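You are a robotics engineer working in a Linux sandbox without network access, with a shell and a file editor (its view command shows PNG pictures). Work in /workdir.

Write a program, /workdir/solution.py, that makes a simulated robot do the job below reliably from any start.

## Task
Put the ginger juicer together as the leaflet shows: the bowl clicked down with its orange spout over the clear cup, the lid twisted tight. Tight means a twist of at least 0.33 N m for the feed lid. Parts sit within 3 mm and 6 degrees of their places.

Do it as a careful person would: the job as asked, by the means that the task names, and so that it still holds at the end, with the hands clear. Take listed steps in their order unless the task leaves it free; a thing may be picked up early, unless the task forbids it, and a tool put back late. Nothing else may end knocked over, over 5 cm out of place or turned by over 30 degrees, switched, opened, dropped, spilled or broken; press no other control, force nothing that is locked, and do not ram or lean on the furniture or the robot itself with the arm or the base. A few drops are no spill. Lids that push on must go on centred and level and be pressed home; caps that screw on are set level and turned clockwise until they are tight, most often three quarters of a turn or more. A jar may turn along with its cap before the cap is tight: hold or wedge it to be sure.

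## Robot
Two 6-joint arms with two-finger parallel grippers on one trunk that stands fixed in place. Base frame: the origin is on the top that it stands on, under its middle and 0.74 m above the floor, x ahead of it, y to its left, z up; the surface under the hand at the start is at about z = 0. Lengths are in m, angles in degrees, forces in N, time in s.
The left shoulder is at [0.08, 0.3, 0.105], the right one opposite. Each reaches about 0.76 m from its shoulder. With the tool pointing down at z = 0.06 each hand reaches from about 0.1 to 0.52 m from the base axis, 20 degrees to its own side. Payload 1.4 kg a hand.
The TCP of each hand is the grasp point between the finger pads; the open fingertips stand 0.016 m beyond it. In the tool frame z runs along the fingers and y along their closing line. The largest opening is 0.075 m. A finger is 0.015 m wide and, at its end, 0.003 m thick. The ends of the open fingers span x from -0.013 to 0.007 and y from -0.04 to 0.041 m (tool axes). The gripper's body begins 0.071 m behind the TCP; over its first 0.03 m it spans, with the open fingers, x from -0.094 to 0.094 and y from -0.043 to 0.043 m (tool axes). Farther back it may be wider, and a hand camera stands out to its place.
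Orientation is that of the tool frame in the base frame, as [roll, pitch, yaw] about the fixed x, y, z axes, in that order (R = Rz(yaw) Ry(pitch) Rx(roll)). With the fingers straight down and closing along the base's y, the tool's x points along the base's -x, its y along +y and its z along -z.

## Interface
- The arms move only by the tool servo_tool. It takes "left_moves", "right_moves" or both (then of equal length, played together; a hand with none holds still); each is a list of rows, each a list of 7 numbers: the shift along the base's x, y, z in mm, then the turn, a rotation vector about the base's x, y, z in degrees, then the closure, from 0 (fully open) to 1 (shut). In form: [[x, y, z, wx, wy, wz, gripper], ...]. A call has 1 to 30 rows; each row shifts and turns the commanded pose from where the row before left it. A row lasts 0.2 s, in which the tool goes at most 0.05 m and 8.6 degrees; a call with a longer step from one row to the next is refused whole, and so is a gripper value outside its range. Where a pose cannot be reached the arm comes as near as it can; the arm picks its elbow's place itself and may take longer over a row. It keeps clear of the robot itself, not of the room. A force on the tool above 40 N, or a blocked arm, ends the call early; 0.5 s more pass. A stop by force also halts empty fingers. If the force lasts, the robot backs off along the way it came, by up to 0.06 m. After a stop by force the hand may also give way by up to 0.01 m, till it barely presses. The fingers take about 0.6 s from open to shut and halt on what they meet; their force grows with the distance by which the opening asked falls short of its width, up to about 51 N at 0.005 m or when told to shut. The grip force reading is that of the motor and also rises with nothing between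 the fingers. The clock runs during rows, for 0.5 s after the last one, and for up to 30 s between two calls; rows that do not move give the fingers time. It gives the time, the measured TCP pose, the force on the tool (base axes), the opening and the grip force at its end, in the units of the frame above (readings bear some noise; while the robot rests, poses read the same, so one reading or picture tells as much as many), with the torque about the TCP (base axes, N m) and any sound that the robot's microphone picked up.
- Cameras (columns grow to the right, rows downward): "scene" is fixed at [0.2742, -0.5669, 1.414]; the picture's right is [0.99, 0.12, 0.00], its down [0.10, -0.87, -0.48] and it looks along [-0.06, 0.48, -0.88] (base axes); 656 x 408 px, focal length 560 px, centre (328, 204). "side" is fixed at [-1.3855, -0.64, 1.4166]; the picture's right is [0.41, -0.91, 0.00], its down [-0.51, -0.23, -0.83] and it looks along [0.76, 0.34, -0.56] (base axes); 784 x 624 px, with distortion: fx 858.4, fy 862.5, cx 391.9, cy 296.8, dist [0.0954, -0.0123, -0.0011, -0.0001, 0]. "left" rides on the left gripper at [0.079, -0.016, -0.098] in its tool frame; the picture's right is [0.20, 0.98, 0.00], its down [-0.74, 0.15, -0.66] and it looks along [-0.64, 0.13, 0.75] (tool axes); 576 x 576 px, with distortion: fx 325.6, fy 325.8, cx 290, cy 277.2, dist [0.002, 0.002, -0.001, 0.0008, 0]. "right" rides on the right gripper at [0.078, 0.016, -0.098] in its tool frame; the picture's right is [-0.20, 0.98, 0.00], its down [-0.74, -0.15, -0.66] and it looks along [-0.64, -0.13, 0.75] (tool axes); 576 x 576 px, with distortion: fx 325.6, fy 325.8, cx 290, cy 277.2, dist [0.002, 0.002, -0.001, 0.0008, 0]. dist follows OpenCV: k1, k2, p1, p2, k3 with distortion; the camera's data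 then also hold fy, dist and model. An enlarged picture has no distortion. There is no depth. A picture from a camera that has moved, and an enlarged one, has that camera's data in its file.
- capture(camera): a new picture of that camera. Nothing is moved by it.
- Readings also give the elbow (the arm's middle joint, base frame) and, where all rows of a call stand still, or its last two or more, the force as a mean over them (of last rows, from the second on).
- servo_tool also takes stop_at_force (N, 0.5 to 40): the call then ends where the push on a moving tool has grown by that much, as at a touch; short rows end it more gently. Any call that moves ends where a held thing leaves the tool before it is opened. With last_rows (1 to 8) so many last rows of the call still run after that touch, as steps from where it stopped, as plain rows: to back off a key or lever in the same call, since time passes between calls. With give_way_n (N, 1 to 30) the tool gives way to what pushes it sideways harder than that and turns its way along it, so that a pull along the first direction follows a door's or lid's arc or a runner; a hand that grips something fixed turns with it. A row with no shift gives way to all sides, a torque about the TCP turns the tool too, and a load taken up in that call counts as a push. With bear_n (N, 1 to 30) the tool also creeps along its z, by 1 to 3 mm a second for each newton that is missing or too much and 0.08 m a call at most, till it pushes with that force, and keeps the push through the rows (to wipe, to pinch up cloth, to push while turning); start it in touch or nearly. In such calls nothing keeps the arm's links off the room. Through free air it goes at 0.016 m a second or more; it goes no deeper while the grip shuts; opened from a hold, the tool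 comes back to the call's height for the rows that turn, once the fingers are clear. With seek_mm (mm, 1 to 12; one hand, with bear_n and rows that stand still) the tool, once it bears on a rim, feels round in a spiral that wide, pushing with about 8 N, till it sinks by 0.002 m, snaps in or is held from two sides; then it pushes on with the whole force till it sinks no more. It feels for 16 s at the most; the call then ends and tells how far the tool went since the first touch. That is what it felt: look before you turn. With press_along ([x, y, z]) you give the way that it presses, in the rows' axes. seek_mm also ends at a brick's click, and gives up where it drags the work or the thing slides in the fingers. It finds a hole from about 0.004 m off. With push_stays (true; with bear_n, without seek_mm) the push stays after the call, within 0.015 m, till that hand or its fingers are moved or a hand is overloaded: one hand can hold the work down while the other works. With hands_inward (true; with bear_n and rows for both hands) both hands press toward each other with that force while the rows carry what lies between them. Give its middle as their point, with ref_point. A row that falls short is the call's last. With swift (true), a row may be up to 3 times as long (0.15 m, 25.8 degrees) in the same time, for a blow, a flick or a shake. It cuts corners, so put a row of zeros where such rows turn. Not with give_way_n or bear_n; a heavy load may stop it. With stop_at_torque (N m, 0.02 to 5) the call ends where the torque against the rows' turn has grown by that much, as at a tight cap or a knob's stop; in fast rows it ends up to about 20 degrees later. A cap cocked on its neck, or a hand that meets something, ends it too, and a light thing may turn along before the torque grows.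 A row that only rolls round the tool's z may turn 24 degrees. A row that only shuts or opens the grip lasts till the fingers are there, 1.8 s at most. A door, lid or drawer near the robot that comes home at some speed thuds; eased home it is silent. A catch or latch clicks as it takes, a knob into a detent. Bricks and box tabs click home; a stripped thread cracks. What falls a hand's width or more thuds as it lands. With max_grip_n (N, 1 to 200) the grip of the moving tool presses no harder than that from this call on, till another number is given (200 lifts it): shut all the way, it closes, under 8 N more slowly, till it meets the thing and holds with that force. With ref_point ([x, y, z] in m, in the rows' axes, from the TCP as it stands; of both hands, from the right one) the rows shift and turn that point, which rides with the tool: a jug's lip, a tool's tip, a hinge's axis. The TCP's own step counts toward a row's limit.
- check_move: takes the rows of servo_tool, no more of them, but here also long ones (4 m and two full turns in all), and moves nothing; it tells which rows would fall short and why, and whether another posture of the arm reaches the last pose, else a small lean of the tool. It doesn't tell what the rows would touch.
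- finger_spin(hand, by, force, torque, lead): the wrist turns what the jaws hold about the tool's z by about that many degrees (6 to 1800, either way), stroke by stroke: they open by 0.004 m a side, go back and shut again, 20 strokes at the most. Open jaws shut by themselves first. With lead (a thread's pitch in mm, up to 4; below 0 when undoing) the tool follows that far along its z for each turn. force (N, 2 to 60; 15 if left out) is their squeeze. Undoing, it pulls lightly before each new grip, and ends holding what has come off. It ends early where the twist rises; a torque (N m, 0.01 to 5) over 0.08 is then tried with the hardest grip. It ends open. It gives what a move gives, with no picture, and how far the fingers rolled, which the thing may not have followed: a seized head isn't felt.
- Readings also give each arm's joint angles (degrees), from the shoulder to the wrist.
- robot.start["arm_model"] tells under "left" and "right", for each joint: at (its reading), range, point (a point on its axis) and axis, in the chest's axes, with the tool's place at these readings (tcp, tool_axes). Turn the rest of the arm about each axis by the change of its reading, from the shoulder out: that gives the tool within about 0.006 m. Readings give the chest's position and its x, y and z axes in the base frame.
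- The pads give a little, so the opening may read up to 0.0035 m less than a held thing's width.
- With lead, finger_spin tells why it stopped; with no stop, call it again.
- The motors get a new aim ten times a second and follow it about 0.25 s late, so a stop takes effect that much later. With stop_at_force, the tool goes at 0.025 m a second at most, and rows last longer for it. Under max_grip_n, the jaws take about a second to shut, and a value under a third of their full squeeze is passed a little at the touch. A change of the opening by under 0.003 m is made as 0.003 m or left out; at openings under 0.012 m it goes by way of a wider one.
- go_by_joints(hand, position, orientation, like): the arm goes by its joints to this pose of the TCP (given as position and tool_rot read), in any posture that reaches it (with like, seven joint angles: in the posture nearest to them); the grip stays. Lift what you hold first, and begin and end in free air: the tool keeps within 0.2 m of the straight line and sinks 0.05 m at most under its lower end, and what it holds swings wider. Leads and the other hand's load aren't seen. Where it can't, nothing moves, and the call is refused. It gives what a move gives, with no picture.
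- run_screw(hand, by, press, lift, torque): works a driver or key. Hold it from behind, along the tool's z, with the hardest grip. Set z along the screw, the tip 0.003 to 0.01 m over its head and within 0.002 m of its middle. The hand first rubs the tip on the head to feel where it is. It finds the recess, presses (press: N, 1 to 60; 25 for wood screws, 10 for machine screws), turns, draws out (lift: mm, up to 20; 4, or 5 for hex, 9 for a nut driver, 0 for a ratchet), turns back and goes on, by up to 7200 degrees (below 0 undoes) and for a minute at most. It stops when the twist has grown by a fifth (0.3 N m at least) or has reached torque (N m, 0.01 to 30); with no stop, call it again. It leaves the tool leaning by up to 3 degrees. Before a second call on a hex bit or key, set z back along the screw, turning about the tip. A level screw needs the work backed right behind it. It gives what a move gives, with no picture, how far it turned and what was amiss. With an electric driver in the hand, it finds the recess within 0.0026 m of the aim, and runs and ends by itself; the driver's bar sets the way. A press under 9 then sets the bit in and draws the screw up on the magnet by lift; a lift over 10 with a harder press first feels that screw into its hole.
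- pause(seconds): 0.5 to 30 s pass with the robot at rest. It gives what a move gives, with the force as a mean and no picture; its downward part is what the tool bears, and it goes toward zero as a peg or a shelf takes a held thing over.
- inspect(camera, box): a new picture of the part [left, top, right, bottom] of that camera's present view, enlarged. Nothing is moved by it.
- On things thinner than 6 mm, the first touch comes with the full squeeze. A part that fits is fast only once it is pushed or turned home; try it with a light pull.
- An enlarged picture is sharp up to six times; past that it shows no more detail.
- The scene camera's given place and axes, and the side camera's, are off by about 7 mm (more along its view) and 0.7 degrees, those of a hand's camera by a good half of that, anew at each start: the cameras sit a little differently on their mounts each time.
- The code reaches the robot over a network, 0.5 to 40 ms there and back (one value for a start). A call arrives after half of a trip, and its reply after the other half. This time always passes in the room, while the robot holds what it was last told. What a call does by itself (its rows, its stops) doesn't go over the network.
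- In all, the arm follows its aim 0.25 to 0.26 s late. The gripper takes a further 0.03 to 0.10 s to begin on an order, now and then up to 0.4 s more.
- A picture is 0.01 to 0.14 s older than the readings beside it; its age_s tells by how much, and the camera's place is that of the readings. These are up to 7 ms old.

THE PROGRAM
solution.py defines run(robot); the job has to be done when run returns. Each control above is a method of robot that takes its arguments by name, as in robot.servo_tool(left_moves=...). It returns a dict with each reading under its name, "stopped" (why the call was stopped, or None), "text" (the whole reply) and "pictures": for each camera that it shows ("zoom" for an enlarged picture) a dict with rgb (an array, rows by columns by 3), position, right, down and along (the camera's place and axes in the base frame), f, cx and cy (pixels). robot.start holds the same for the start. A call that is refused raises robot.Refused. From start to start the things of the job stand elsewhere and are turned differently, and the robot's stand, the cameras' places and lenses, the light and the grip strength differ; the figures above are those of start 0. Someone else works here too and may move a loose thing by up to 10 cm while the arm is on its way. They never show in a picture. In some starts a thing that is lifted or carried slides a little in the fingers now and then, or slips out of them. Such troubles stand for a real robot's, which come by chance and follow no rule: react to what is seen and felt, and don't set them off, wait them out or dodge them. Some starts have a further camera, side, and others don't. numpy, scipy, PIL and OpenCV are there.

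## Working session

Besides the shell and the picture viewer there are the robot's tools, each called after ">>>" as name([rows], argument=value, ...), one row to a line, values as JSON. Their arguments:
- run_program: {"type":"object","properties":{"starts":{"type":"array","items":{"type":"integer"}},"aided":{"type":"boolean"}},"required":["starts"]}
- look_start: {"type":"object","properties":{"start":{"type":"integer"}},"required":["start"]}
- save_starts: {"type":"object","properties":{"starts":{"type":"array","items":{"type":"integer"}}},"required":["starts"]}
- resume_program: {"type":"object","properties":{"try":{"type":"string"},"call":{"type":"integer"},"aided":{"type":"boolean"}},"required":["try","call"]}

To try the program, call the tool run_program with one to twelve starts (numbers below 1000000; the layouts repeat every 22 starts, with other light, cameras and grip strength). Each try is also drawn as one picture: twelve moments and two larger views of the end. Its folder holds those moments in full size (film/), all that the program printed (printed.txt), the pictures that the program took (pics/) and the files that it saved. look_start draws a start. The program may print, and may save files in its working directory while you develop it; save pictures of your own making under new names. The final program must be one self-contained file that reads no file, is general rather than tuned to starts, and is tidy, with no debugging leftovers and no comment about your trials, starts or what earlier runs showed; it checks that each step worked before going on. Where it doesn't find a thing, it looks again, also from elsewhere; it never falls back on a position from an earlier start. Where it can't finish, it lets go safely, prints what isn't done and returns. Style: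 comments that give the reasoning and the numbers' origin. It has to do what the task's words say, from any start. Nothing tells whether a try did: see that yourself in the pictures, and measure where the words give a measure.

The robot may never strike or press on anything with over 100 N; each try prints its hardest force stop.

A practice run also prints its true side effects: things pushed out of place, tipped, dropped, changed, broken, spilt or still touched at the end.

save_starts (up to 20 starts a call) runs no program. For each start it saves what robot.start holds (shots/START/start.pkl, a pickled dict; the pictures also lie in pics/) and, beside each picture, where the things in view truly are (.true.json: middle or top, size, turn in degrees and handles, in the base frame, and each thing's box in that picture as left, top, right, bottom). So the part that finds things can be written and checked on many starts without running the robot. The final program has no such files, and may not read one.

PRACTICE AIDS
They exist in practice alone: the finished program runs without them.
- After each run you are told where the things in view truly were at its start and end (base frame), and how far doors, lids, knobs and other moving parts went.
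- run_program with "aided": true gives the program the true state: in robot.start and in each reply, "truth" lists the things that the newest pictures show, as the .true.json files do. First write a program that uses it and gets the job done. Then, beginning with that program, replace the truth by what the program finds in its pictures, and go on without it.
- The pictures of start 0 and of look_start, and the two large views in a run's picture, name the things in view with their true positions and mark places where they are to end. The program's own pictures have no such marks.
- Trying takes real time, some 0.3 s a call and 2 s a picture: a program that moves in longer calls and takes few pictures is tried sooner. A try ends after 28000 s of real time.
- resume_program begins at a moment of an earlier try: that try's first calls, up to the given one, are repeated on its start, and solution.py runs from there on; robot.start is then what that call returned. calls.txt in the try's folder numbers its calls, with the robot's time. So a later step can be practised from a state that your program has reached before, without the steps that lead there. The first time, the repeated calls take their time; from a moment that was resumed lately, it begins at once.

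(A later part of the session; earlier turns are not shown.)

>>> run_program(starts=[20,21,137,138,139,140])

```text
start 20: the program ran to its end; ended at 1159 s after 562 calls; force stops 0; side effects: none; picture: runs/048_start20/film.png
truly, at the start (base frame, m): pulp cup middle [0.107, -0.08, 0.04], turned 26.0 degrees; juice cup middle [0.171, 0.092, 0.04], turned 0.0 degrees; wiper cage middle [0.177, 0.201, 0.035], turned 7.0 degrees; cone strainer middle [0.233, -0.297, 0.04], turned 22.0 degrees; juicer auger middle [0.464, -0.155, 0.041], turned -96.0 degrees; juicer pusher middle [0.203, -0.019, 0.042], turned -20.0 degrees; juicer bowl middle [0.388, 0.182, 0.033], turned 173.0 degrees; feed lid middle [0.475, -0.42, 0.05], turned 25.0 degrees; juicer base middle [0.33, -0.055, 0.076], turned -90.0 degrees; juicer leaflet middle [0.615, -0.069, 0.133], turned -90.0 degrees; drip pan middle [0.281, -0.596, 0.015], turned -65.0 degrees; cross bar middle [0.44, -0.62, 0.012], turned -87.0 degrees; walnut tray middle [0.22, 0.6, 0.014], turned -90.0 degrees
truly, at the end (base frame, m): pulp cup middle [0.329, 0.053, 0.052], turned 63.0 degrees; juice cup middle [0.329, -0.163, 0.052], turned 0.0 degrees; wiper cage middle [0.331, -0.056, 0.155], turned -30.0 degrees; cone strainer middle [0.33, -0.056, 0.16], turned 23.0 degrees; juicer pusher middle [0.329, -0.054, 0.258], turned -29.0 degrees; juicer bowl middle [0.33, -0.054, 0.148], turned -90.0 degrees; feed lid middle [0.33, -0.055, 0.221], turned -24.0 degrees; drip pan middle [0.281, -0.596, 0.015], turned -65.0 degrees; walnut tray middle [0.22, 0.6, 0.014], turned -90.0 degrees; cross bar middle [0.44, -0.62, 0.012], turned -87.0 degrees; honey press frame middle [0.33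, -0.805, 0.08], turned -90.0 degrees; spindle rest middle [0.462, -0.835, 0.02], turned -90.0 degrees; honey press leaflet middle [0.619, -0.805, 0.133], turned -90.0 degrees
The juicer is put together.

start 21: the program ran to its end; ended at 1265 s after 596 calls; force stops 0; side effects: none; picture: runs/048_start21/film.png
truly, at the start (base frame, m): pulp cup middle [0.459, -0.097, 0.04], turned -97.0 degrees; juice cup middle [0.246, -0.289, 0.04], turned 62.0 degrees; wiper cage middle [0.257, 0.208, 0.035], turned -169.0 degrees; cone strainer middle [0.189, -0.393, 0.04], turned -88.0 degrees; juicer auger middle [0.463, -0.189, 0.041], turned 89.0 degrees; juicer pusher middle [0.138, -0.046, 0.042], turned -124.0 degrees; juicer bowl middle [0.41, 0.186, 0.033], turned -91.0 degrees; feed lid middle [0.553, -0.402, 0.05], turned 5.0 degrees; juicer base middle [0.33, -0.055, 0.076], turned -90.0 degrees; juicer leaflet middle [0.619, -0.055, 0.133], turned -90.0 degrees; drip pan middle [0.281, -0.596, 0.015], turned -65.0 degrees; cross bar middle [0.44, -0.62, 0.012], turned -87.0 degrees; walnut tray middle [0.22, 0.6, 0.014], turned -90.0 degrees
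truly, at the end (base frame, m): pulp cup middle [0.331, 0.053, 0.052], turned -45.0 degrees; juice cup middle [0.329, -0.163, 0.052], turned 161.0 degrees; wiper cage middle [0.33, -0.054, 0.155], turned 148.0 degrees; cone strainer middle [0.331, -0.055, 0.16], turned 22.0 degrees; juicer auger middle [0.33, -0.055, 0.165], turned 89.0 degrees; juicer pusher middle [0.329, -0.055, 0.258], turned -95.0 degrees; juicer bowl middle [0.33, -0.054, 0.148], turned -91.0 degrees; feed lid middle [0.33, -0.055, 0.221], turned -58.0 degrees; drip pan middle [0.281, -0.596, 0.015], turned -65.0 degrees; walnut tray middle [0.22, 0.6, 0.014], turned -90.0 degrees; cross bar middle [0.44, -0.62, 0.012], turned -87.0 degrees; honey press frame middle [0.33, -0.805, 0.08], turned -90.0 degrees; spindle rest middle [0.462, -0.835, 0.02], turned -90.0 degrees; honey press leaflet middle [0.619, -0.805, 0.133], turned -90.0 degrees
Trying to set the pulp cup in its place: the pulp cup is no longer where it was.
The juicer is put together.

start 137: the program ran to its end; ended at 1177 s after 573 calls; force stops 0; side effects: none; picture: runs/048_start137/film.png
truly, at the start (base frame, m): pulp cup middle [0.157, -0.205, 0.04], turned 40.0 degrees; juice cup middle [0.136, -0.051, 0.04], turned -126.0 degrees; wiper cage middle [0.126, 0.155, 0.035], turned 133.0 degrees; cone strainer middle [0.209, -0.314, 0.04], turned -83.0 degrees; juicer auger middle [0.463, -0.031, 0.041], turned 9.0 degrees; juicer pusher middle [0.127, 0.036, 0.042], turned -6.0 degrees; juicer bowl middle [0.388, 0.182, 0.033], turned -87.0 degrees; feed lid middle [0.409, -0.356, 0.05], turned 129.0 degrees; juicer base middle [0.33, -0.055, 0.076], turned -90.0 degrees; juicer leaflet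 middle [0.619, -0.055, 0.133], turned -90.0 degrees; drip pan middle [0.281, -0.596, 0.015], turned -65.0 degrees; cross bar middle [0.44, -0.62, 0.012], turned -87.0 degrees; walnut tray middle [0.22, 0.6, 0.014], turned -90.0 degrees
truly, at the end (base frame, m): pulp cup middle [0.331, 0.053, 0.052], turned 58.0 degrees; juice cup middle [0.33, -0.162, 0.052], turned -97.0 degrees; wiper cage middle [0.33, -0.054, 0.155], turned 68.0 degrees; cone strainer middle [0.33, -0.055, 0.16], turned -5.0 degrees; juicer pusher middle [0.329, -0.054, 0.258], turned 51.0 degrees; juicer bowl middle [0.33, -0.054, 0.148], turned -91.0 degrees; feed lid middle [0.33, -0.055, 0.221], turned 78.0 degrees; drip pan middle [0.281, -0.596, 0.015], turned -65.0 degrees; cross bar middle [0.44, -0.62, 0.012], turned -87.0 degrees; walnut tray middle [0.22, 0.6, 0.014], turned -90.0 degrees; honey press frame middle [0.33, -0.805, 0.08], turned -90.0 degrees; spindle rest middle [0.462, -0.835, 0.02], turned -90.0 degrees; honey press leaflet middle [0.619, -0.805, 0.133], turned -90.0 degrees
Trying to set the bowl in its place: the bowl is no longer where it was.
The juicer is put together.

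start 138: the program ran to its end; ended at 1105 s after 536 calls; force stops 0; side effects: none; picture: runs/048_start138/film.png
truly, at the start (base frame, m): pulp cup middle [0.121, -0.072, 0.04], turned -20.0 degrees; juice cup middle [0.138, 0.191, 0.04], turned 160.0 degrees; wiper cage middle [0.223, 0.421, 0.035], turned 130.0 degrees; cone strainer middle [0.18, -0.184, 0.04], turned -171.0 degrees; juicer auger middle [0.463, 0.094, 0.041], turned -11.0 degrees; juicer pusher middle [0.164, 0.037, 0.042], turned 45.0 degrees; juicer bowl middle [0.406, 0.403, 0.033], turned -70.0 degrees; feed lid middle [0.431, -0.115, 0.05], turned 82.0 degrees; juicer base middle [0.33, 0.145, 0.076], turned -90.0 degrees; cross bar middle [0.44, -0.42, 0.012], turned -87.0 degrees; drip pan middle [0.281, -0.396, 0.015], turned -65.0 degrees; juicer leaflet middle [0.619, 0.145, 0.133], turned -90.0 degrees; honey press frame middle [0.33, -0.605, 0.08], turned -90.0 degrees; spindle rest middle [0.462, -0.635, 0.02], turned -90.0 degrees; honey press leaflet middle [0.619, -0.605, 0.133], turned -90.0 degrees
truly, at the end (base frame, m): pulp cup middle [0.329, 0.252, 0.052], turned 0.0 degrees; juice cup middle [0.33, 0.037, 0.052], turned 160.0 degrees; wiper cage middle [0.331, 0.145, 0.155], turned 31.0 degrees; cone strainer middle [0.331, 0.145, 0.16], turned -92.0 degrees; juicer pusher middle [0.331, 0.145, 0.258], turned 115.0 degrees; juicer bowl middle [0.33, 0.146, 0.148], turned -91.0 degrees; feed lid middle [0.33, 0.145, 0.221], turned -7.0 degrees; honey press frame middle [0.33, -0.605, 0.08], turned -90.0 degrees; spindle rest middle [0.462, -0.635, 0.02], turned -90.0 degrees; comb basket middle [0.3, -0.81, 0.04], turned -90.0 degrees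; drip pan middle [0.281, -0.396, 0.015], turned -65.0 degrees; cross bar middle [0.44, -0.42, 0.012], turned -87.0 degrees; walnut tray middle [0.22, 0.8, 0.014], turned -90.0 degrees; pressing plate middle [0.43, -0.805, 0.024], turned -90.0 degrees; honey press leaflet middle [0.619, -0.605, 0.133], turned -90.0 degrees
The juicer is put together.

start 139: the program ran to its end; ended at 1156 s after 555 calls; force stops 0; side effects: none; picture: runs/048_start139/film.png
truly, at the start (base frame, m): pulp cup middle [0.187, -0.156, 0.04], turned -173.0 degrees; juice cup middle [0.221, 0.256, 0.04], turned 29.0 degrees; wiper cage middle [0.128, 0.095, 0.035], turned -100.0 degrees; cone strainer middle [0.081, -0.146, 0.04], turned -108.0 degrees; juicer auger middle [0.463, -0.03, 0.041], turned 84.0 degrees; juicer pusher middle [0.47, 0.142, 0.042], turned -133.0 degrees; juicer bowl middle [0.408, 0.322, 0.033], turned 99.0 degrees; feed lid middle [0.407, -0.287, 0.05], turned 155.0 degrees; drip pan middle [0.281, -0.496, 0.015], turned -65.0 degrees; cross bar middle [0.44, -0.52, 0.012], turned -87.0 degrees; juicer base middle [0.33, 0.045, 0.076], turned -90.0 degrees; juicer leaflet middle [0.619, 0.045, 0.133], turned -90.0 degrees; honey press frame middle [0.33, -0.705, 0.08], turned -90.0 degrees
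truly, at the end (base frame, m): pulp cup middle [0.33, 0.152, 0.052], turned -125.0 degrees; juice cup middle [0.329, -0.062, 0.052], turned 8.0 degrees; wiper cage middle [0.329, 0.045, 0.155], turned -133.0 degrees; cone strainer middle [0.33, 0.044, 0.16], turned -57.0 degrees; juicer pusher middle [0.33, 0.044, 0.258], turned -125.0 degrees; juicer bowl middle [0.33, 0.046, 0.148], turned -91.0 degrees; feed lid middle [0.33, 0.045, 0.221], turned 104.0 degrees; honey press frame middle [0.33, -0.705, 0.08], turned -90.0 degrees; drip pan middle [0.281, -0.496, 0.015], turned -65.0 degrees; cross bar middle [0.44, -0.52, 0.012], turned -87.0 degrees; walnut tray middle [0.22, 0.7, 0.014], turned -90.0 degrees; spindle rest middle [0.462, -0.735, 0.02], turned -90.0 degrees; honey press leaflet middle [0.619, -0.705, 0.133], turned -90.0 degrees; comb basket middle [0.3, -0.91, 0.04], turned -90.0 degrees; pressing plate middle [0.43, -0.905, 0.024], turned -90.0 degrees
The juicer is put together.

start 140: the program ran to its end; ended at 1258 s after 611 calls; force stops 0; side effects: none; picture: runs/048_start140/film.png
truly, at the start (base frame, m): pulp cup middle [0.141, -0.083, 0.04], turned 179.0 degrees; juice cup middle [0.13, 0.12, 0.04], turned -76.0 degrees; wiper cage middle [0.262, 0.27, 0.035], turned -59.0 degrees; cone strainer middle [0.238, -0.314, 0.04], turned 168.0 degrees; juicer auger middle [0.464, -0.209, 0.041], turned 179.0 degrees; juicer pusher middle [0.242, 0.14, 0.042], turned 114.0 degrees; juicer bowl middle [0.43, 0.171, 0.033], turned -78.0 degrees; feed lid middle [0.434, -0.416, 0.05], turned 159.0 degrees; juicer base middle [0.33, -0.055, 0.076], turned -90.0 degrees; juicer leaflet middle [0.619, -0.055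, 0.133], turned -90.0 degrees; drip pan middle [0.281, -0.596, 0.015], turned -65.0 degrees; cross bar middle [0.44, -0.62, 0.012], turned -87.0 degrees; walnut tray middle [0.22, 0.6, 0.014], turned -90.0 degrees
truly, at the end (base frame, m): pulp cup middle [0.329, 0.054, 0.052], turned 168.0 degrees; juice cup middle [0.329, -0.164, 0.052], turned -89.0 degrees; wiper cage middle [0.33, -0.056, 0.155], turned -140.0 degrees; cone strainer middle [0.33, -0.056, 0.16], turned -111.0 degrees; juicer auger middle [0.33, -0.055, 0.165], turned 151.0 degrees; juicer pusher middle [0.331, -0.055, 0.258], turned 73.0 degrees; juicer bowl middle [0.33, -0.054, 0.148], turned -89.0 degrees; feed lid middle [0.33, -0.055, 0.221], turned 98.0 degrees; drip pan middle [0.281, -0.596, 0.015], turned -65.0 degrees; walnut tray middle [0.22, 0.6, 0.014], turned -90.0 degrees; cross bar middle [0.44, -0.62, 0.012], turned -87.0 degrees; honey press frame middle [0.33, -0.805, 0.08], turned -90.0 degrees; spindle rest middle [0.462, -0.835, 0.02], turned -90.0 degrees; honey press leaflet middle [0.619, -0.805, 0.133], turned -90.0 degrees
Trying to set the juice cup in its place: the juice cup is no longer where it was.
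The juicer is put together.
```

View /workdir/runs/048_start20/film.png

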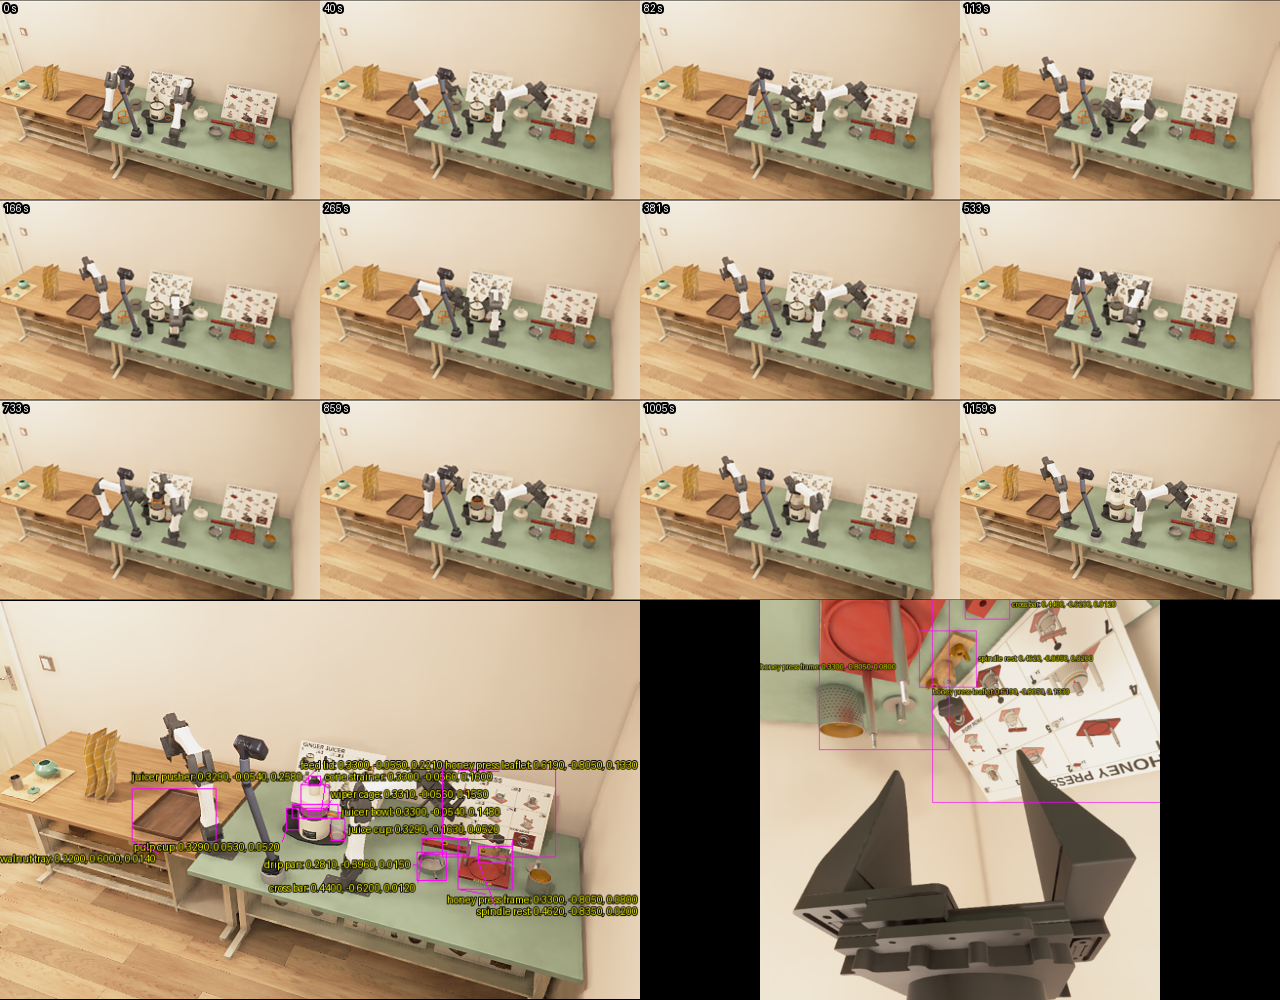

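```bash
cd /workdir/runs; ls 048_start21 048_start21/film; grep -n "heard\|snap\|thud\|crack" 048_start*/calls.txt | head -20; head -5 048_start21/calls.txt | cut -c1-300
```

```text
048_start21:
calls.txt
film
film.png
pics
printed.txt
solution.py

048_start21/film:
00_0s.png
01_42s.png
02_80s.png
03_126s.png
04_183s.png
05_295s.png
06_418s.png
07_583s.png
08_805s.png
09_945s.png
10_1106s.png
11_1265s.png
1 1.1 s pause
2 1.8 s go_by_joints
3 6.0 s servo_tool
4 7.0 s pause
5 7.7 s go_by_joints
```

>>> run_program(starts=[141,142,143,144,145,146])

```text
start 141: the program ran to its end; ended at 1094 s after 525 calls; force stops 0; side effects: none; picture: runs/049_start141/film.png
truly, at the start (base frame, m): pulp cup middle [0.251, -0.056, 0.04], turned 169.0 degrees; juice cup middle [0.182, 0.133, 0.04], turned -101.0 degrees; wiper cage middle [0.248, 0.421, 0.035], turned 75.0 degrees; cone strainer middle [0.171, -0.17, 0.04], turned -75.0 degrees; juicer auger middle [0.465, 0.084, 0.041], turned 178.0 degrees; juicer pusher middle [0.138, -0.051, 0.042], turned 81.0 degrees; juicer bowl middle [0.424, 0.385, 0.033], turned -80.0 degrees; feed lid middle [0.402, -0.11, 0.05], turned 129.0 degrees; juicer base middle [0.33, 0.145, 0.076], turned -90.0 degrees; cross bar middle [0.44, -0.42, 0.012], turned -87.0 degrees; drip pan middle [0.281, -0.396, 0.015], turned -65.0 degrees; juicer leaflet middle [0.619, 0.145, 0.133], turned -90.0 degrees; honey press frame middle [0.33, -0.605, 0.08], turned -90.0 degrees; spindle rest middle [0.462, -0.635, 0.02], turned -90.0 degrees; honey press leaflet middle [0.619, -0.605, 0.133], turned -90.0 degrees
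truly, at the end (base frame, m): pulp cup middle [0.329, 0.252, 0.052], turned 159.0 degrees; juice cup middle [0.33, 0.036, 0.052], turned -112.0 degrees; wiper cage middle [0.33, 0.145, 0.155], turned -25.0 degrees; cone strainer middle [0.33, 0.145, 0.16], turned 24.0 degrees; juicer auger middle [0.33, 0.145, 0.165], turned -149.0 degrees; juicer pusher middle [0.33, 0.144, 0.258], turned 132.0 degrees; juicer bowl middle [0.33, 0.146, 0.148], turned -90.0 degrees; feed lid middle [0.33, 0.145, 0.221], turned 30.0 degrees; honey press frame middle [0.33, -0.605, 0.08], turned -90.0 degrees; spindle rest middle [0.462, -0.635, 0.02], turned -90.0 degrees; comb basket middle [0.3, -0.81, 0.04], turned -90.0 degrees; drip pan middle [0.281, -0.396, 0.015], turned -65.0 degrees; walnut tray middle [0.22, 0.8, 0.014], turned -90.0 degrees; cross bar middle [0.44, -0.42, 0.012], turned -87.0 degrees; pressing plate middle [0.43, -0.805, 0.024], turned -90.0 degrees; honey press leaflet middle [0.619, -0.605, 0.133], turned -90.0 degrees
The juicer is put together.

start 142: the program ran to its end; ended at 1173 s after 567 calls; force stops 0; side effects: none; picture: runs/049_start142/film.png
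truly, at the start (base frame, m): pulp cup middle [0.36, -0.17, 0.04], turned -89.0 degrees; juice cup middle [0.175, 0.116, 0.04], turned -105.0 degrees; wiper cage middle [0.281, 0.304, 0.035], turned -84.0 degrees; cone strainer middle [0.27, -0.205, 0.04], turned -90.0 degrees; juicer auger middle [0.464, -0.091, 0.041], turned -77.0 degrees; juicer pusher middle [0.113, -0.114, 0.042], turned 124.0 degrees; juicer bowl middle [0.441, 0.297, 0.033], turned -90.0 degrees; feed lid middle [0.457, -0.291, 0.05], turned -102.0 degrees; drip pan middle [0.281, -0.496, 0.015], turned -65.0 degrees; cross bar middle [0.44, -0.52, 0.012], turned -87.0 degrees; juicer base middle [0.33, 0.045, 0.076], turned -90.0 degrees; juicer leaflet middle [0.619, 0.045, 0.133], turned -90.0 degrees; honey press frame middle [0.33, -0.705, 0.08], turned -90.0 degrees
truly, at the end (base frame, m): pulp cup middle [0.33, 0.153, 0.052], turned -17.0 degrees; juice cup middle [0.33, -0.063, 0.052], turned -67.0 degrees; wiper cage middle [0.331, 0.045, 0.155], turned -155.0 degrees; cone strainer middle [0.331, 0.045, 0.16], turned -33.0 degrees; juicer auger middle [0.33, 0.045, 0.165], turned -92.0 degrees; juicer pusher middle [0.331, 0.045, 0.258], turned 173.0 degrees; juicer bowl middle [0.33, 0.046, 0.148], turned -91.0 degrees; feed lid middle [0.33, 0.045, 0.221], turned -143.0 degrees; honey press frame middle [0.33, -0.705, 0.08], turned -90.0 degrees; drip pan middle [0.281, -0.496, 0.015], turned -65.0 degrees; walnut tray middle [0.22, 0.7, 0.014], turned -90.0 degrees; cross bar middle [0.44, -0.52, 0.012], turned -87.0 degrees; spindle rest middle [0.462, -0.735, 0.02], turned -90.0 degrees; honey press leaflet middle [0.619, -0.705, 0.133], turned -90.0 degrees; comb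 basket middle [0.3, -0.91, 0.04], turned -90.0 degrees; pressing plate middle [0.43, -0.905, 0.024], turned -90.0 degrees
The juicer is put together.

start 143: the program ran to its end; ended at 1154 s after 543 calls; force stops 0; side effects: none; picture: runs/049_start143/film.png
truly, at the start (base frame, m): pulp cup middle [0.103, -0.096, 0.04], turned -75.0 degrees; juice cup middle [0.172, 0.17, 0.04], turned -84.0 degrees; wiper cage middle [0.247, 0.31, 0.035], turned 58.0 degrees; cone strainer middle [0.188, -0.263, 0.04], turned 112.0 degrees; juicer auger middle [0.468, -0.002, 0.041], turned -92.0 degrees; juicer pusher middle [0.206, -0.067, 0.042], turned -99.0 degrees; juicer bowl middle [0.422, 0.267, 0.033], turned -87.0 degrees; feed lid middle [0.382, -0.321, 0.05], turned -172.0 degrees; drip pan middle [0.281, -0.496, 0.015], turned -65.0 degrees; cross bar middle [0.44, -0.52, 0.012], turned -87.0 degrees; juicer base middle [0.33, 0.045, 0.076], turned -90.0 degrees; juicer leaflet middle [0.619, 0.045, 0.133], turned -90.0 degrees; honey press frame middle [0.33, -0.705, 0.08], turned -90.0 degrees
truly, at the end (base frame, m): pulp cup middle [0.33, 0.152, 0.052], turned -33.0 degrees; juice cup middle [0.33, -0.062, 0.052], turned -129.0 degrees; wiper cage middle [0.331, 0.045, 0.155], turned 42.0 degrees; cone strainer middle [0.33, 0.045, 0.16], turned 123.0 degrees; juicer auger middle [0.33, 0.045, 0.165], turned -93.0 degrees; juicer pusher middle [0.329, 0.045, 0.258], turned -99.0 degrees; juicer bowl middle [0.33, 0.046, 0.148], turned -90.0 degrees; feed lid middle [0.33, 0.045, 0.221], turned 148.0 degrees; honey press frame middle [0.33, -0.705, 0.08], turned -90.0 degrees; drip pan middle [0.281, -0.496, 0.015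], turned -65.0 degrees; walnut tray middle [0.22, 0.7, 0.014], turned -90.0 degrees; cross bar middle [0.44, -0.52, 0.012], turned -87.0 degrees; spindle rest middle [0.462, -0.735, 0.02], turned -90.0 degrees; honey press leaflet middle [0.619, -0.705, 0.133], turned -90.0 degrees; comb basket middle [0.3, -0.91, 0.04], turned -90.0 degrees; pressing plate middle [0.43, -0.905, 0.024], turned -90.0 degrees
Trying to set the pulp cup in its place: the pulp cup is no longer where it was.
The juicer is put together.

start 144: the program ran to its end; ended at 1104 s after 545 calls; force stops 0; side effects: none; picture: runs/049_start144/film.png
truly, at the start (base frame, m): pulp cup middle [0.206, 0.041, 0.04], turned 3.0 degrees; juice cup middle [0.105, 0.036, 0.04], turned -43.0 degrees; wiper cage middle [0.161, 0.437, 0.035], turned 128.0 degrees; cone strainer middle [0.225, -0.08, 0.04], turned -109.0 degrees; juicer auger middle [0.345, -0.132, 0.041], turned 96.0 degrees; juicer pusher middle [0.196, 0.189, 0.042], turned -87.0 degrees; juicer bowl middle [0.409, 0.404, 0.033], turned -77.0 degrees; feed lid middle [0.494, -0.154, 0.05], turned -99.0 degrees; juicer base middle [0.33, 0.145, 0.076], turned -90.0 degrees; cross bar middle [0.44, -0.42, 0.012], turned -87.0 degrees; drip pan middle [0.281, -0.396, 0.015], turned -65.0 degrees; juicer leaflet middle [0.619, 0.145, 0.133], turned -90.0 degrees; honey press frame middle [0.33, -0.605, 0.08], turned -90.0 degrees; spindle rest middle [0.462, -0.635, 0.02], turned -90.0 degrees; honey press leaflet middle [0.619, -0.605, 0.133], turned -90.0 degrees
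truly, at the end (base frame, m): pulp cup middle [0.331, 0.253, 0.052], turned -29.0 degrees; juice cup middle [0.329, 0.037, 0.052], turned -84.0 degrees; wiper cage middle [0.33, 0.145, 0.155], turned 26.0 degrees; cone strainer middle [0.33, 0.145, 0.16], turned -112.0 degrees; juicer auger middle [0.33, 0.144, 0.165], turned 90.0 degrees; juicer pusher middle [0.33, 0.145, 0.258], turned -81.0 degrees; juicer bowl middle [0.33, 0.146, 0.148], turned -90.0 degrees; feed lid middle [0.33, 0.145, 0.221], turned -141.0 degrees; honey press frame middle [0.33, -0.605, 0.08], turned -90.0 degrees; spindle rest middle [0.462, -0.635, 0.02], turned -90.0 degrees; comb basket middle [0.3, -0.81, 0.04], turned -90.0 degrees; drip pan middle [0.281, -0.396, 0.015], turned -65.0 degrees; cross bar middle [0.44, -0.42, 0.012], turned -87.0 degrees; walnut tray middle [0.22, 0.8, 0.014], turned -90.0 degrees; pressing plate middle [0.43, -0.805, 0.024], turned -90.0 degrees; honey press leaflet middle [0.619, -0.605, 0.133], turned -90.0 degrees
The juicer is put together.

start 145: the program ran to its end; ended at 1138 s after 542 calls; force stops 0; side effects: none; picture: runs/049_start145/film.png
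truly, at the start (base frame, m): pulp cup middle [0.032, -0.123, 0.04], turned 77.0 degrees; juice cup middle [0.152, 0.2, 0.04], turned 64.0 degrees; wiper cage middle [0.128, 0.047, 0.035], turned -175.0 degrees; cone strainer middle [0.189, -0.364, 0.04], turned 32.0 degrees; juicer auger middle [0.455, -0.18, 0.041], turned -90.0 degrees; juicer pusher middle [0.195, -0.066, 0.042], turned 105.0 degrees; juicer bowl middle [0.415, 0.205, 0.033], turned -168.0 degrees; feed lid middle [0.409, -0.383, 0.05], turned -102.0 degrees; juicer base middle [0.33, -0.055, 0.076], turned -90.0 degrees; juicer leaflet middle [0.613, -0.123, 0.133], turned -91.0 degrees; drip pan middle [0.281, -0.596, 0.015], turned -65.0 degrees; cross bar middle [0.44, -0.62, 0.012], turned -87.0 degrees; walnut tray middle [0.22, 0.6, 0.014], turned -90.0 degrees
truly, at the end (base frame, m): pulp cup middle [0.329, 0.053, 0.052], turned 138.0 degrees; juice cup middle [0.329, -0.162, 0.052], turned -3.0 degrees; wiper cage middle [0.329, -0.055, 0.155], turned 162.0 degrees; cone strainer middle [0.331, -0.056, 0.16], turned 123.0 degrees; juicer auger middle [0.33, -0.055, 0.165], turned -91.0 degrees; juicer pusher middle [0.331, -0.055, 0.258], turned 106.0 degrees; juicer bowl middle [0.33, -0.054, 0.148], turned -91.0 degrees; feed lid middle [0.33, -0.055, 0.221], turned -152.0 degrees; drip pan middle [0.281, -0.596, 0.015], turned -65.0 degrees; walnut tray middle [0.22, 0.6, 0.014], turned -90.0 degrees; cross bar middle [0.44, -0.62, 0.012], turned -87.0 degrees; honey press frame middle [0.33, -0.805, 0.08], turned -90.0 degrees; spindle rest middle [0.462, -0.835, 0.02], turned -90.0 degrees; honey press leaflet middle [0.619, -0.805, 0.133], turned -90.0 degrees
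The juicer is put together.

start 146: the program ran to its end; ended at 1086 s after 515 calls; force stops 0; side effects: none; picture: runs/049_start146/film.png
truly, at the start (base frame, m): pulp cup middle [0.115, -0.068, 0.04], turned -118.0 degrees; juice cup middle [0.162, 0.215, 0.04], turned -8.0 degrees; wiper cage middle [0.259, 0.335, 0.035], turned 108.0 degrees; cone strainer middle [0.225, -0.233, 0.04], turned 144.0 degrees; juicer auger middle [0.466, -0.111, 0.041], turned -103.0 degrees; juicer pusher middle [0.131, 0.077, 0.042], turned -38.0 degrees; juicer bowl middle [0.43, 0.271, 0.033], turned -78.0 degrees; feed lid middle [0.437, -0.286, 0.05], turned -143.0 degrees; drip pan middle [0.281, -0.496, 0.015], turned -65.0 degrees; cross bar middle [0.44, -0.52, 0.012], turned -87.0 degrees; juicer base middle [0.33, 0.045, 0.076], turned -90.0 degrees; juicer leaflet middle [0.619, 0.045, 0.133], turned -90.0 degrees; honey press frame middle [0.33, -0.705, 0.08], turned -90.0 degrees
truly, at the end (base frame, m): pulp cup middle [0.329, 0.153, 0.052], turned -108.0 degrees; juice cup middle [0.331, -0.063, 0.052], turned -38.0 degrees; wiper cage middle [0.331, 0.045, 0.155], turned 90.0 degrees; cone strainer middle [0.331, 0.046, 0.16], turned 176.0 degrees; juicer auger middle [0.33, 0.045, 0.165], turned -92.0 degrees; juicer pusher middle [0.33, 0.046, 0.258], turned -97.0 degrees; juicer bowl middle [0.33, 0.046, 0.148], turned -90.0 degrees; feed lid middle [0.33, 0.045, 0.221], turned 178.0 degrees; honey press frame middle [0.33, -0.705, 0.08], turned -90.0 degrees; drip pan middle [0.281, -0.496, 0.015], turned -65.0 degrees; walnut tray middle [0.22, 0.7, 0.014], turned -90.0 degrees; cross bar middle [0.44, -0.52,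 0.012], turned -87.0 degrees; spindle rest middle [0.462, -0.735, 0.02], turned -90.0 degrees; honey press leaflet middle [0.619, -0.705, 0.133], turned -90.0 degrees; comb basket middle [0.3, -0.91, 0.04], turned -90.0 degrees; pressing plate middle [0.43, -0.905, 0.024], turned -90.0 degrees
The juicer is put together.
```

>>> run_program(starts=[147,148,150,151,152,153])

```text
start 147: the program ran to its end; ended at 1097 s after 519 calls; force stops 0; side effects: none; picture: runs/050_start147/film.png
truly, at the start (base frame, m): pulp cup middle [0.074, -0.094, 0.04], turned 36.0 degrees; juice cup middle [0.263, 0.157, 0.04], turned -87.0 degrees; wiper cage middle [0.288, 0.257, 0.035], turned 0.0 degrees; cone strainer middle [0.218, -0.29, 0.04], turned 166.0 degrees; juicer auger middle [0.457, -0.121, 0.041], turned -88.0 degrees; juicer pusher middle [0.193, -0.034, 0.042], turned -81.0 degrees; juicer bowl middle [0.431, 0.187, 0.033], turned -93.0 degrees; feed lid middle [0.498, -0.389, 0.05], turned 126.0 degrees; juicer base middle [0.33, -0.055, 0.076], turned -90.0 degrees; juicer leaflet middle [0.619, -0.055, 0.133], turned -90.0 degrees; drip pan middle [0.281, -0.596, 0.015], turned -65.0 degrees; cross bar middle [0.44, -0.62, 0.012], turned -87.0 degrees; walnut tray middle [0.22, 0.6, 0.014], turned -90.0 degrees
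truly, at the end (base frame, m): pulp cup middle [0.329, 0.052, 0.052], turned 97.0 degrees; juice cup middle [0.33, -0.164, 0.052], turned -87.0 degrees; wiper cage middle [0.329, -0.055, 0.155], turned -9.0 degrees; cone strainer middle [0.33, -0.056, 0.16], turned -146.0 degrees; juicer auger middle [0.33, -0.055, 0.165], turned -92.0 degrees; juicer pusher middle [0.329, -0.055, 0.258], turned -81.0 degrees; juicer bowl middle [0.33, -0.054, 0.148], turned -90.0 degrees; feed lid middle [0.33, -0.055, 0.221], turned 76.0 degrees; drip pan middle [0.281, -0.596, 0.015], turned -65.0 degrees; walnut tray middle [0.22, 0.6, 0.014], turned -90.0 degrees; cross bar middle [0.44, -0.62, 0.012], turned -87.0 degrees; honey press frame middle [0.33, -0.805, 0.08], turned -90.0 degrees; spindle rest middle [0.462, -0.835, 0.02], turned -90.0 degrees; honey press leaflet middle [0.619, -0.805, 0.133], turned -90.0 degrees
The juicer is put together.

start 148: the program ran to its end; ended at 1228 s after 602 calls; force stops 0; side effects: none; picture: runs/050_start148/film.png
truly, at the start (base frame, m): pulp cup middle [0.138, -0.165, 0.04], turned 105.0 degrees; juice cup middle [0.166, -0.01, 0.04], turned 165.0 degrees; wiper cage middle [0.203, 0.239, 0.035], turned 161.0 degrees; cone strainer middle [0.234, -0.375, 0.04], turned 7.0 degrees; juicer auger middle [0.46, -0.168, 0.041], turned -87.0 degrees; juicer pusher middle [0.154, 0.095, 0.042], turned -126.0 degrees; juicer bowl middle [0.375, 0.249, 0.033], turned -96.0 degrees; feed lid middle [0.426, -0.387, 0.05], turned 85.0 degrees; juicer base middle [0.33, -0.055, 0.076], turned -90.0 degrees; drip pan middle [0.281, -0.596, 0.015], turned -65.0 degrees; juicer leaflet middle [0.61,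 -0.021, 0.133], turned -89.0 degrees; cross bar middle [0.44, -0.62, 0.012], turned -87.0 degrees; walnut tray middle [0.22, 0.6, 0.014], turned -90.0 degrees
truly, at the end (base frame, m): pulp cup middle [0.33, 0.052, 0.052], turned 89.0 degrees; juice cup middle [0.329, -0.163, 0.052], turned -175.0 degrees; wiper cage middle [0.33, -0.056, 0.155], turned 141.0 degrees; cone strainer middle [0.331, -0.056, 0.16], turned 118.0 degrees; juicer auger middle [0.33, -0.055, 0.165], turned -91.0 degrees; juicer pusher middle [0.331, -0.055, 0.258], turned 163.0 degrees; juicer bowl middle [0.33, -0.054, 0.148], turned -91.0 degrees; feed lid middle [0.33, -0.055, 0.221], turned 26.0 degrees; drip pan middle [0.281, -0.596, 0.015], turned -65.0 degrees; walnut tray middle [0.22, 0.6, 0.014], turned -90.0 degrees; cross bar middle [0.44, -0.62, 0.012], turned -87.0 degrees; honey press frame middle [0.33, -0.805, 0.08], turned -90.0 degrees; spindle rest middle [0.462, -0.835, 0.02], turned -90.0 degrees; honey press leaflet middle [0.619, -0.805, 0.133], turned -90.0 degrees
Trying to set the pulp cup in its place: the left arm was stopped: stopped in row 16 (left hand): the held thing left the tool; the commanded pose is now the measured one.
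The juicer is put together.

start 150: the program ran to its end; ended at 1123 s after 545 calls; force stops 0; side effects: none; picture: runs/050_start150/film.png
truly, at the start (base frame, m): pulp cup middle [0.172, 0.094, 0.04], turned 179.0 degrees; juice cup middle [0.19, 0.235, 0.04], turned -5.0 degrees; wiper cage middle [0.183, 0.433, 0.035], turned 130.0 degrees; cone strainer middle [0.212, -0.211, 0.04], turned -128.0 degrees; juicer auger middle [0.469, -0.001, 0.041], turned -100.0 degrees; juicer pusher middle [0.19, -0.056, 0.042], turned -69.0 degrees; juicer bowl middle [0.43, 0.371, 0.033], turned -78.0 degrees; feed lid middle [0.499, -0.156, 0.05], turned -82.0 degrees; juicer base middle [0.33, 0.145, 0.076], turned -90.0 degrees; cross bar middle [0.44, -0.42, 0.012], turned -87.0 degrees; drip pan middle [0.281, -0.396, 0.015], turned -65.0 degrees; juicer leaflet middle [0.619, 0.145, 0.133], turned -90.0 degrees; honey press frame middle [0.33, -0.605, 0.08], turned -90.0 degrees; spindle rest middle [0.462, -0.635, 0.02], turned -90.0 degrees; honey press leaflet middle [0.619, -0.605, 0.133], turned -90.0 degrees
truly, at the end (base frame, m): pulp cup middle [0.33, 0.252, 0.052], turned 142.0 degrees; juice cup middle [0.33, 0.038, 0.052], turned 15.0 degrees; wiper cage middle [0.331, 0.145, 0.155], turned 18.0 degrees; cone strainer middle [0.331, 0.146, 0.16], turned -92.0 degrees; juicer auger middle [0.33, 0.145, 0.165], turned -150.0 degrees; juicer pusher middle [0.33, 0.145, 0.258], turned -41.0 degrees; juicer bowl middle [0.33, 0.146, 0.148], turned -91.0 degrees; feed lid middle [0.33, 0.145, 0.221], turned -123.0 degrees; honey press frame middle [0.33, -0.605, 0.08], turned -90.0 degrees; spindle rest middle [0.462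, -0.635, 0.02], turned -90.0 degrees; comb basket middle [0.3, -0.81, 0.04], turned -90.0 degrees; drip pan middle [0.281, -0.396, 0.015], turned -65.0 degrees; cross bar middle [0.44, -0.42, 0.012], turned -87.0 degrees; walnut tray middle [0.22, 0.8, 0.014], turned -90.0 degrees; pressing plate middle [0.43, -0.805, 0.024], turned -90.0 degrees; honey press leaflet middle [0.619, -0.605, 0.133], turned -90.0 degrees
The juicer is put together.

start 151: the program ran to its end; ended at 1079 s after 519 calls; force stops 0; side effects: none; picture: runs/050_start151/film.png
truly, at the start (base frame, m): pulp cup middle [0.18, -0.128, 0.04], turned 16.0 degrees; juice cup middle [0.061, -0.117, 0.04], turned -18.0 degrees; wiper cage middle [0.103, 0.129, 0.035], turned 141.0 degrees; cone strainer middle [0.255, -0.326, 0.04], turned 37.0 degrees; juicer auger middle [0.466, -0.216, 0.041], turned -80.0 degrees; juicer pusher middle [0.142, -0.011, 0.042], turned 155.0 degrees; juicer bowl middle [0.411, 0.171, 0.033], turned -90.0 degrees; feed lid middle [0.436, -0.401, 0.05], turned 4.0 degrees; juicer base middle [0.33, -0.055, 0.076], turned -90.0 degrees; juicer leaflet middle [0.619, -0.055, 0.133], turned -90.0 degrees; drip pan middle [0.281, -0.596, 0.015], turned -65.0 degrees; cross bar middle [0.44, -0.62, 0.012], turned -87.0 degrees; walnut tray middle [0.22, 0.6, 0.014], turned -90.0 degrees
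truly, at the end (base frame, m): pulp cup middle [0.329, 0.053, 0.052], turned 47.0 degrees; juice cup middle [0.329, -0.163, 0.052], turned 2.0 degrees; wiper cage middle [0.33, -0.055, 0.155], turned 58.0 degrees; cone strainer middle [0.331, -0.054, 0.16], turned 119.0 degrees; juicer auger middle [0.33, -0.055, 0.165], turned -88.0 degrees; juicer pusher middle [0.33, -0.055, 0.258], turned -164.0 degrees; juicer bowl middle [0.33, -0.054, 0.148], turned -90.0 degrees; feed lid middle [0.33, -0.055, 0.221], turned -55.0 degrees; drip pan middle [0.281, -0.596, 0.015], turned -65.0 degrees; walnut tray middle [0.22, 0.6, 0.014], turned -90.0 degrees; cross bar middle [0.44, -0.62, 0.012], turned -87.0 degrees; honey press frame middle [0.33, -0.805, 0.08], turned -90.0 degrees; spindle rest middle [0.462, -0.835, 0.02], turned -90.0 degrees; honey press leaflet middle [0.619, -0.805, 0.133], turned -90.0 degrees
The juicer is put together.

start 152: the program ran to its end; ended at 1177 s after 557 calls; force stops 0; side effects: none; picture: runs/050_start152/film.png
truly, at the start (base frame, m): pulp cup middle [0.107, -0.08, 0.04], turned 26.0 degrees; juice cup middle [0.171, 0.092, 0.04], turned 0.0 degrees; wiper cage middle [0.177, 0.201, 0.035], turned 7.0 degrees; cone strainer middle [0.233, -0.297, 0.04], turned 22.0 degrees; juicer auger middle [0.464, -0.155, 0.041], turned -96.0 degrees; juicer pusher middle [0.203, -0.019, 0.042], turned -20.0 degrees; juicer bowl middle [0.388, 0.182, 0.033], turned 173.0 degrees; feed lid middle [0.475, -0.42, 0.05], turned 25.0 degrees; juicer base middle [0.33, -0.055, 0.076], turned -90.0 degrees; juicer leaflet middle [0.615, -0.069, 0.133], turned -90.0 degrees; drip pan middle [0.281, -0.596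, 0.015], turned -65.0 degrees; cross bar middle [0.44, -0.62, 0.012], turned -87.0 degrees; walnut tray middle [0.22, 0.6, 0.014], turned -90.0 degrees
truly, at the end (base frame, m): pulp cup middle [0.331, 0.052, 0.052], turned 69.0 degrees; juice cup middle [0.329, -0.162, 0.052], turned 0.0 degrees; wiper cage middle [0.329, -0.055, 0.155], turned -43.0 degrees; cone strainer middle [0.329, -0.055, 0.16], turned 25.0 degrees; juicer auger middle [0.33, -0.055, 0.165], turned -92.0 degrees; juicer pusher middle [0.33, -0.054, 0.258], turned -29.0 degrees; juicer bowl middle [0.33, -0.054, 0.148], turned -91.0 degrees; feed lid middle [0.33, -0.055, 0.221], turned -24.0 degrees; drip pan middle [0.281, -0.596, 0.015], turned -65.0 degrees; walnut tray middle [0.22, 0.6, 0.014], turned -90.0 degrees; cross bar middle [0.44, -0.62, 0.012], turned -87.0 degrees; honey press frame middle [0.33, -0.805, 0.08], turned -90.0 degrees; spindle rest middle [0.462, -0.835, 0.02], turned -90.0 degrees; honey press leaflet middle [0.619, -0.805, 0.133], turned -90.0 degrees
The juicer is put together.

start 153: the program ran to its end; ended at 1221 s after 584 calls; force stops 0; side effects: none; picture: runs/050_start153/film.png
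truly, at the start (base frame, m): pulp cup middle [0.459, -0.097, 0.04], turned -97.0 degrees; juice cup middle [0.246, -0.289, 0.04], turned 62.0 degrees; wiper cage middle [0.257, 0.208, 0.035], turned -169.0 degrees; cone strainer middle [0.189, -0.393, 0.04], turned -88.0 degrees; juicer auger middle [0.463, -0.189, 0.041], turned 89.0 degrees; juicer pusher middle [0.138, -0.046, 0.042], turned -124.0 degrees; juicer bowl middle [0.41, 0.186, 0.033], turned -91.0 degrees; feed lid middle [0.553, -0.402, 0.05], turned 5.0 degrees; juicer base middle [0.33, -0.055, 0.076], turned -90.0 degrees; juicer leaflet middle [0.619, -0.055, 0.133], turned -90.0 degrees; drip pan middle [0.281, -0.596, 0.015], turned -65.0 degrees; cross bar middle [0.44, -0.62, 0.012], turned -87.0 degrees; walnut tray middle [0.22, 0.6, 0.014], turned -90.0 degrees
truly, at the end (base frame, m): pulp cup middle [0.329, 0.053, 0.052], turned -87.0 degrees; juice cup middle [0.329, -0.163, 0.052], turned 166.0 degrees; wiper cage middle [0.331, -0.055, 0.155], turned 174.0 degrees; cone strainer middle [0.331, -0.056, 0.16], turned 23.0 degrees; juicer auger middle [0.33, -0.055, 0.165], turned 90.0 degrees; juicer pusher middle [0.329, -0.054, 0.258], turned -94.0 degrees; juicer bowl middle [0.33, -0.054, 0.148], turned -89.0 degrees; feed lid middle [0.33, -0.055, 0.221], turned -62.0 degrees; drip pan middle [0.281, -0.596, 0.015], turned -65.0 degrees; walnut tray middle [0.22, 0.6, 0.014], turned -90.0 degrees; cross bar middle [0.44, -0.62, 0.012], turned -87.0 degrees; honey press frame middle [0.33, -0.805, 0.08], turned -90.0 degrees; spindle rest middle [0.462, -0.835, 0.02], turned -90.0 degrees; honey press leaflet middle [0.619, -0.805, 0.133], turned -90.0 degrees
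Trying to set the lid in its place: the right arm was stopped: stopped in row 14 (right hand): the held thing left the tool; the commanded pose is now the measured one.
The juicer is put together.
```

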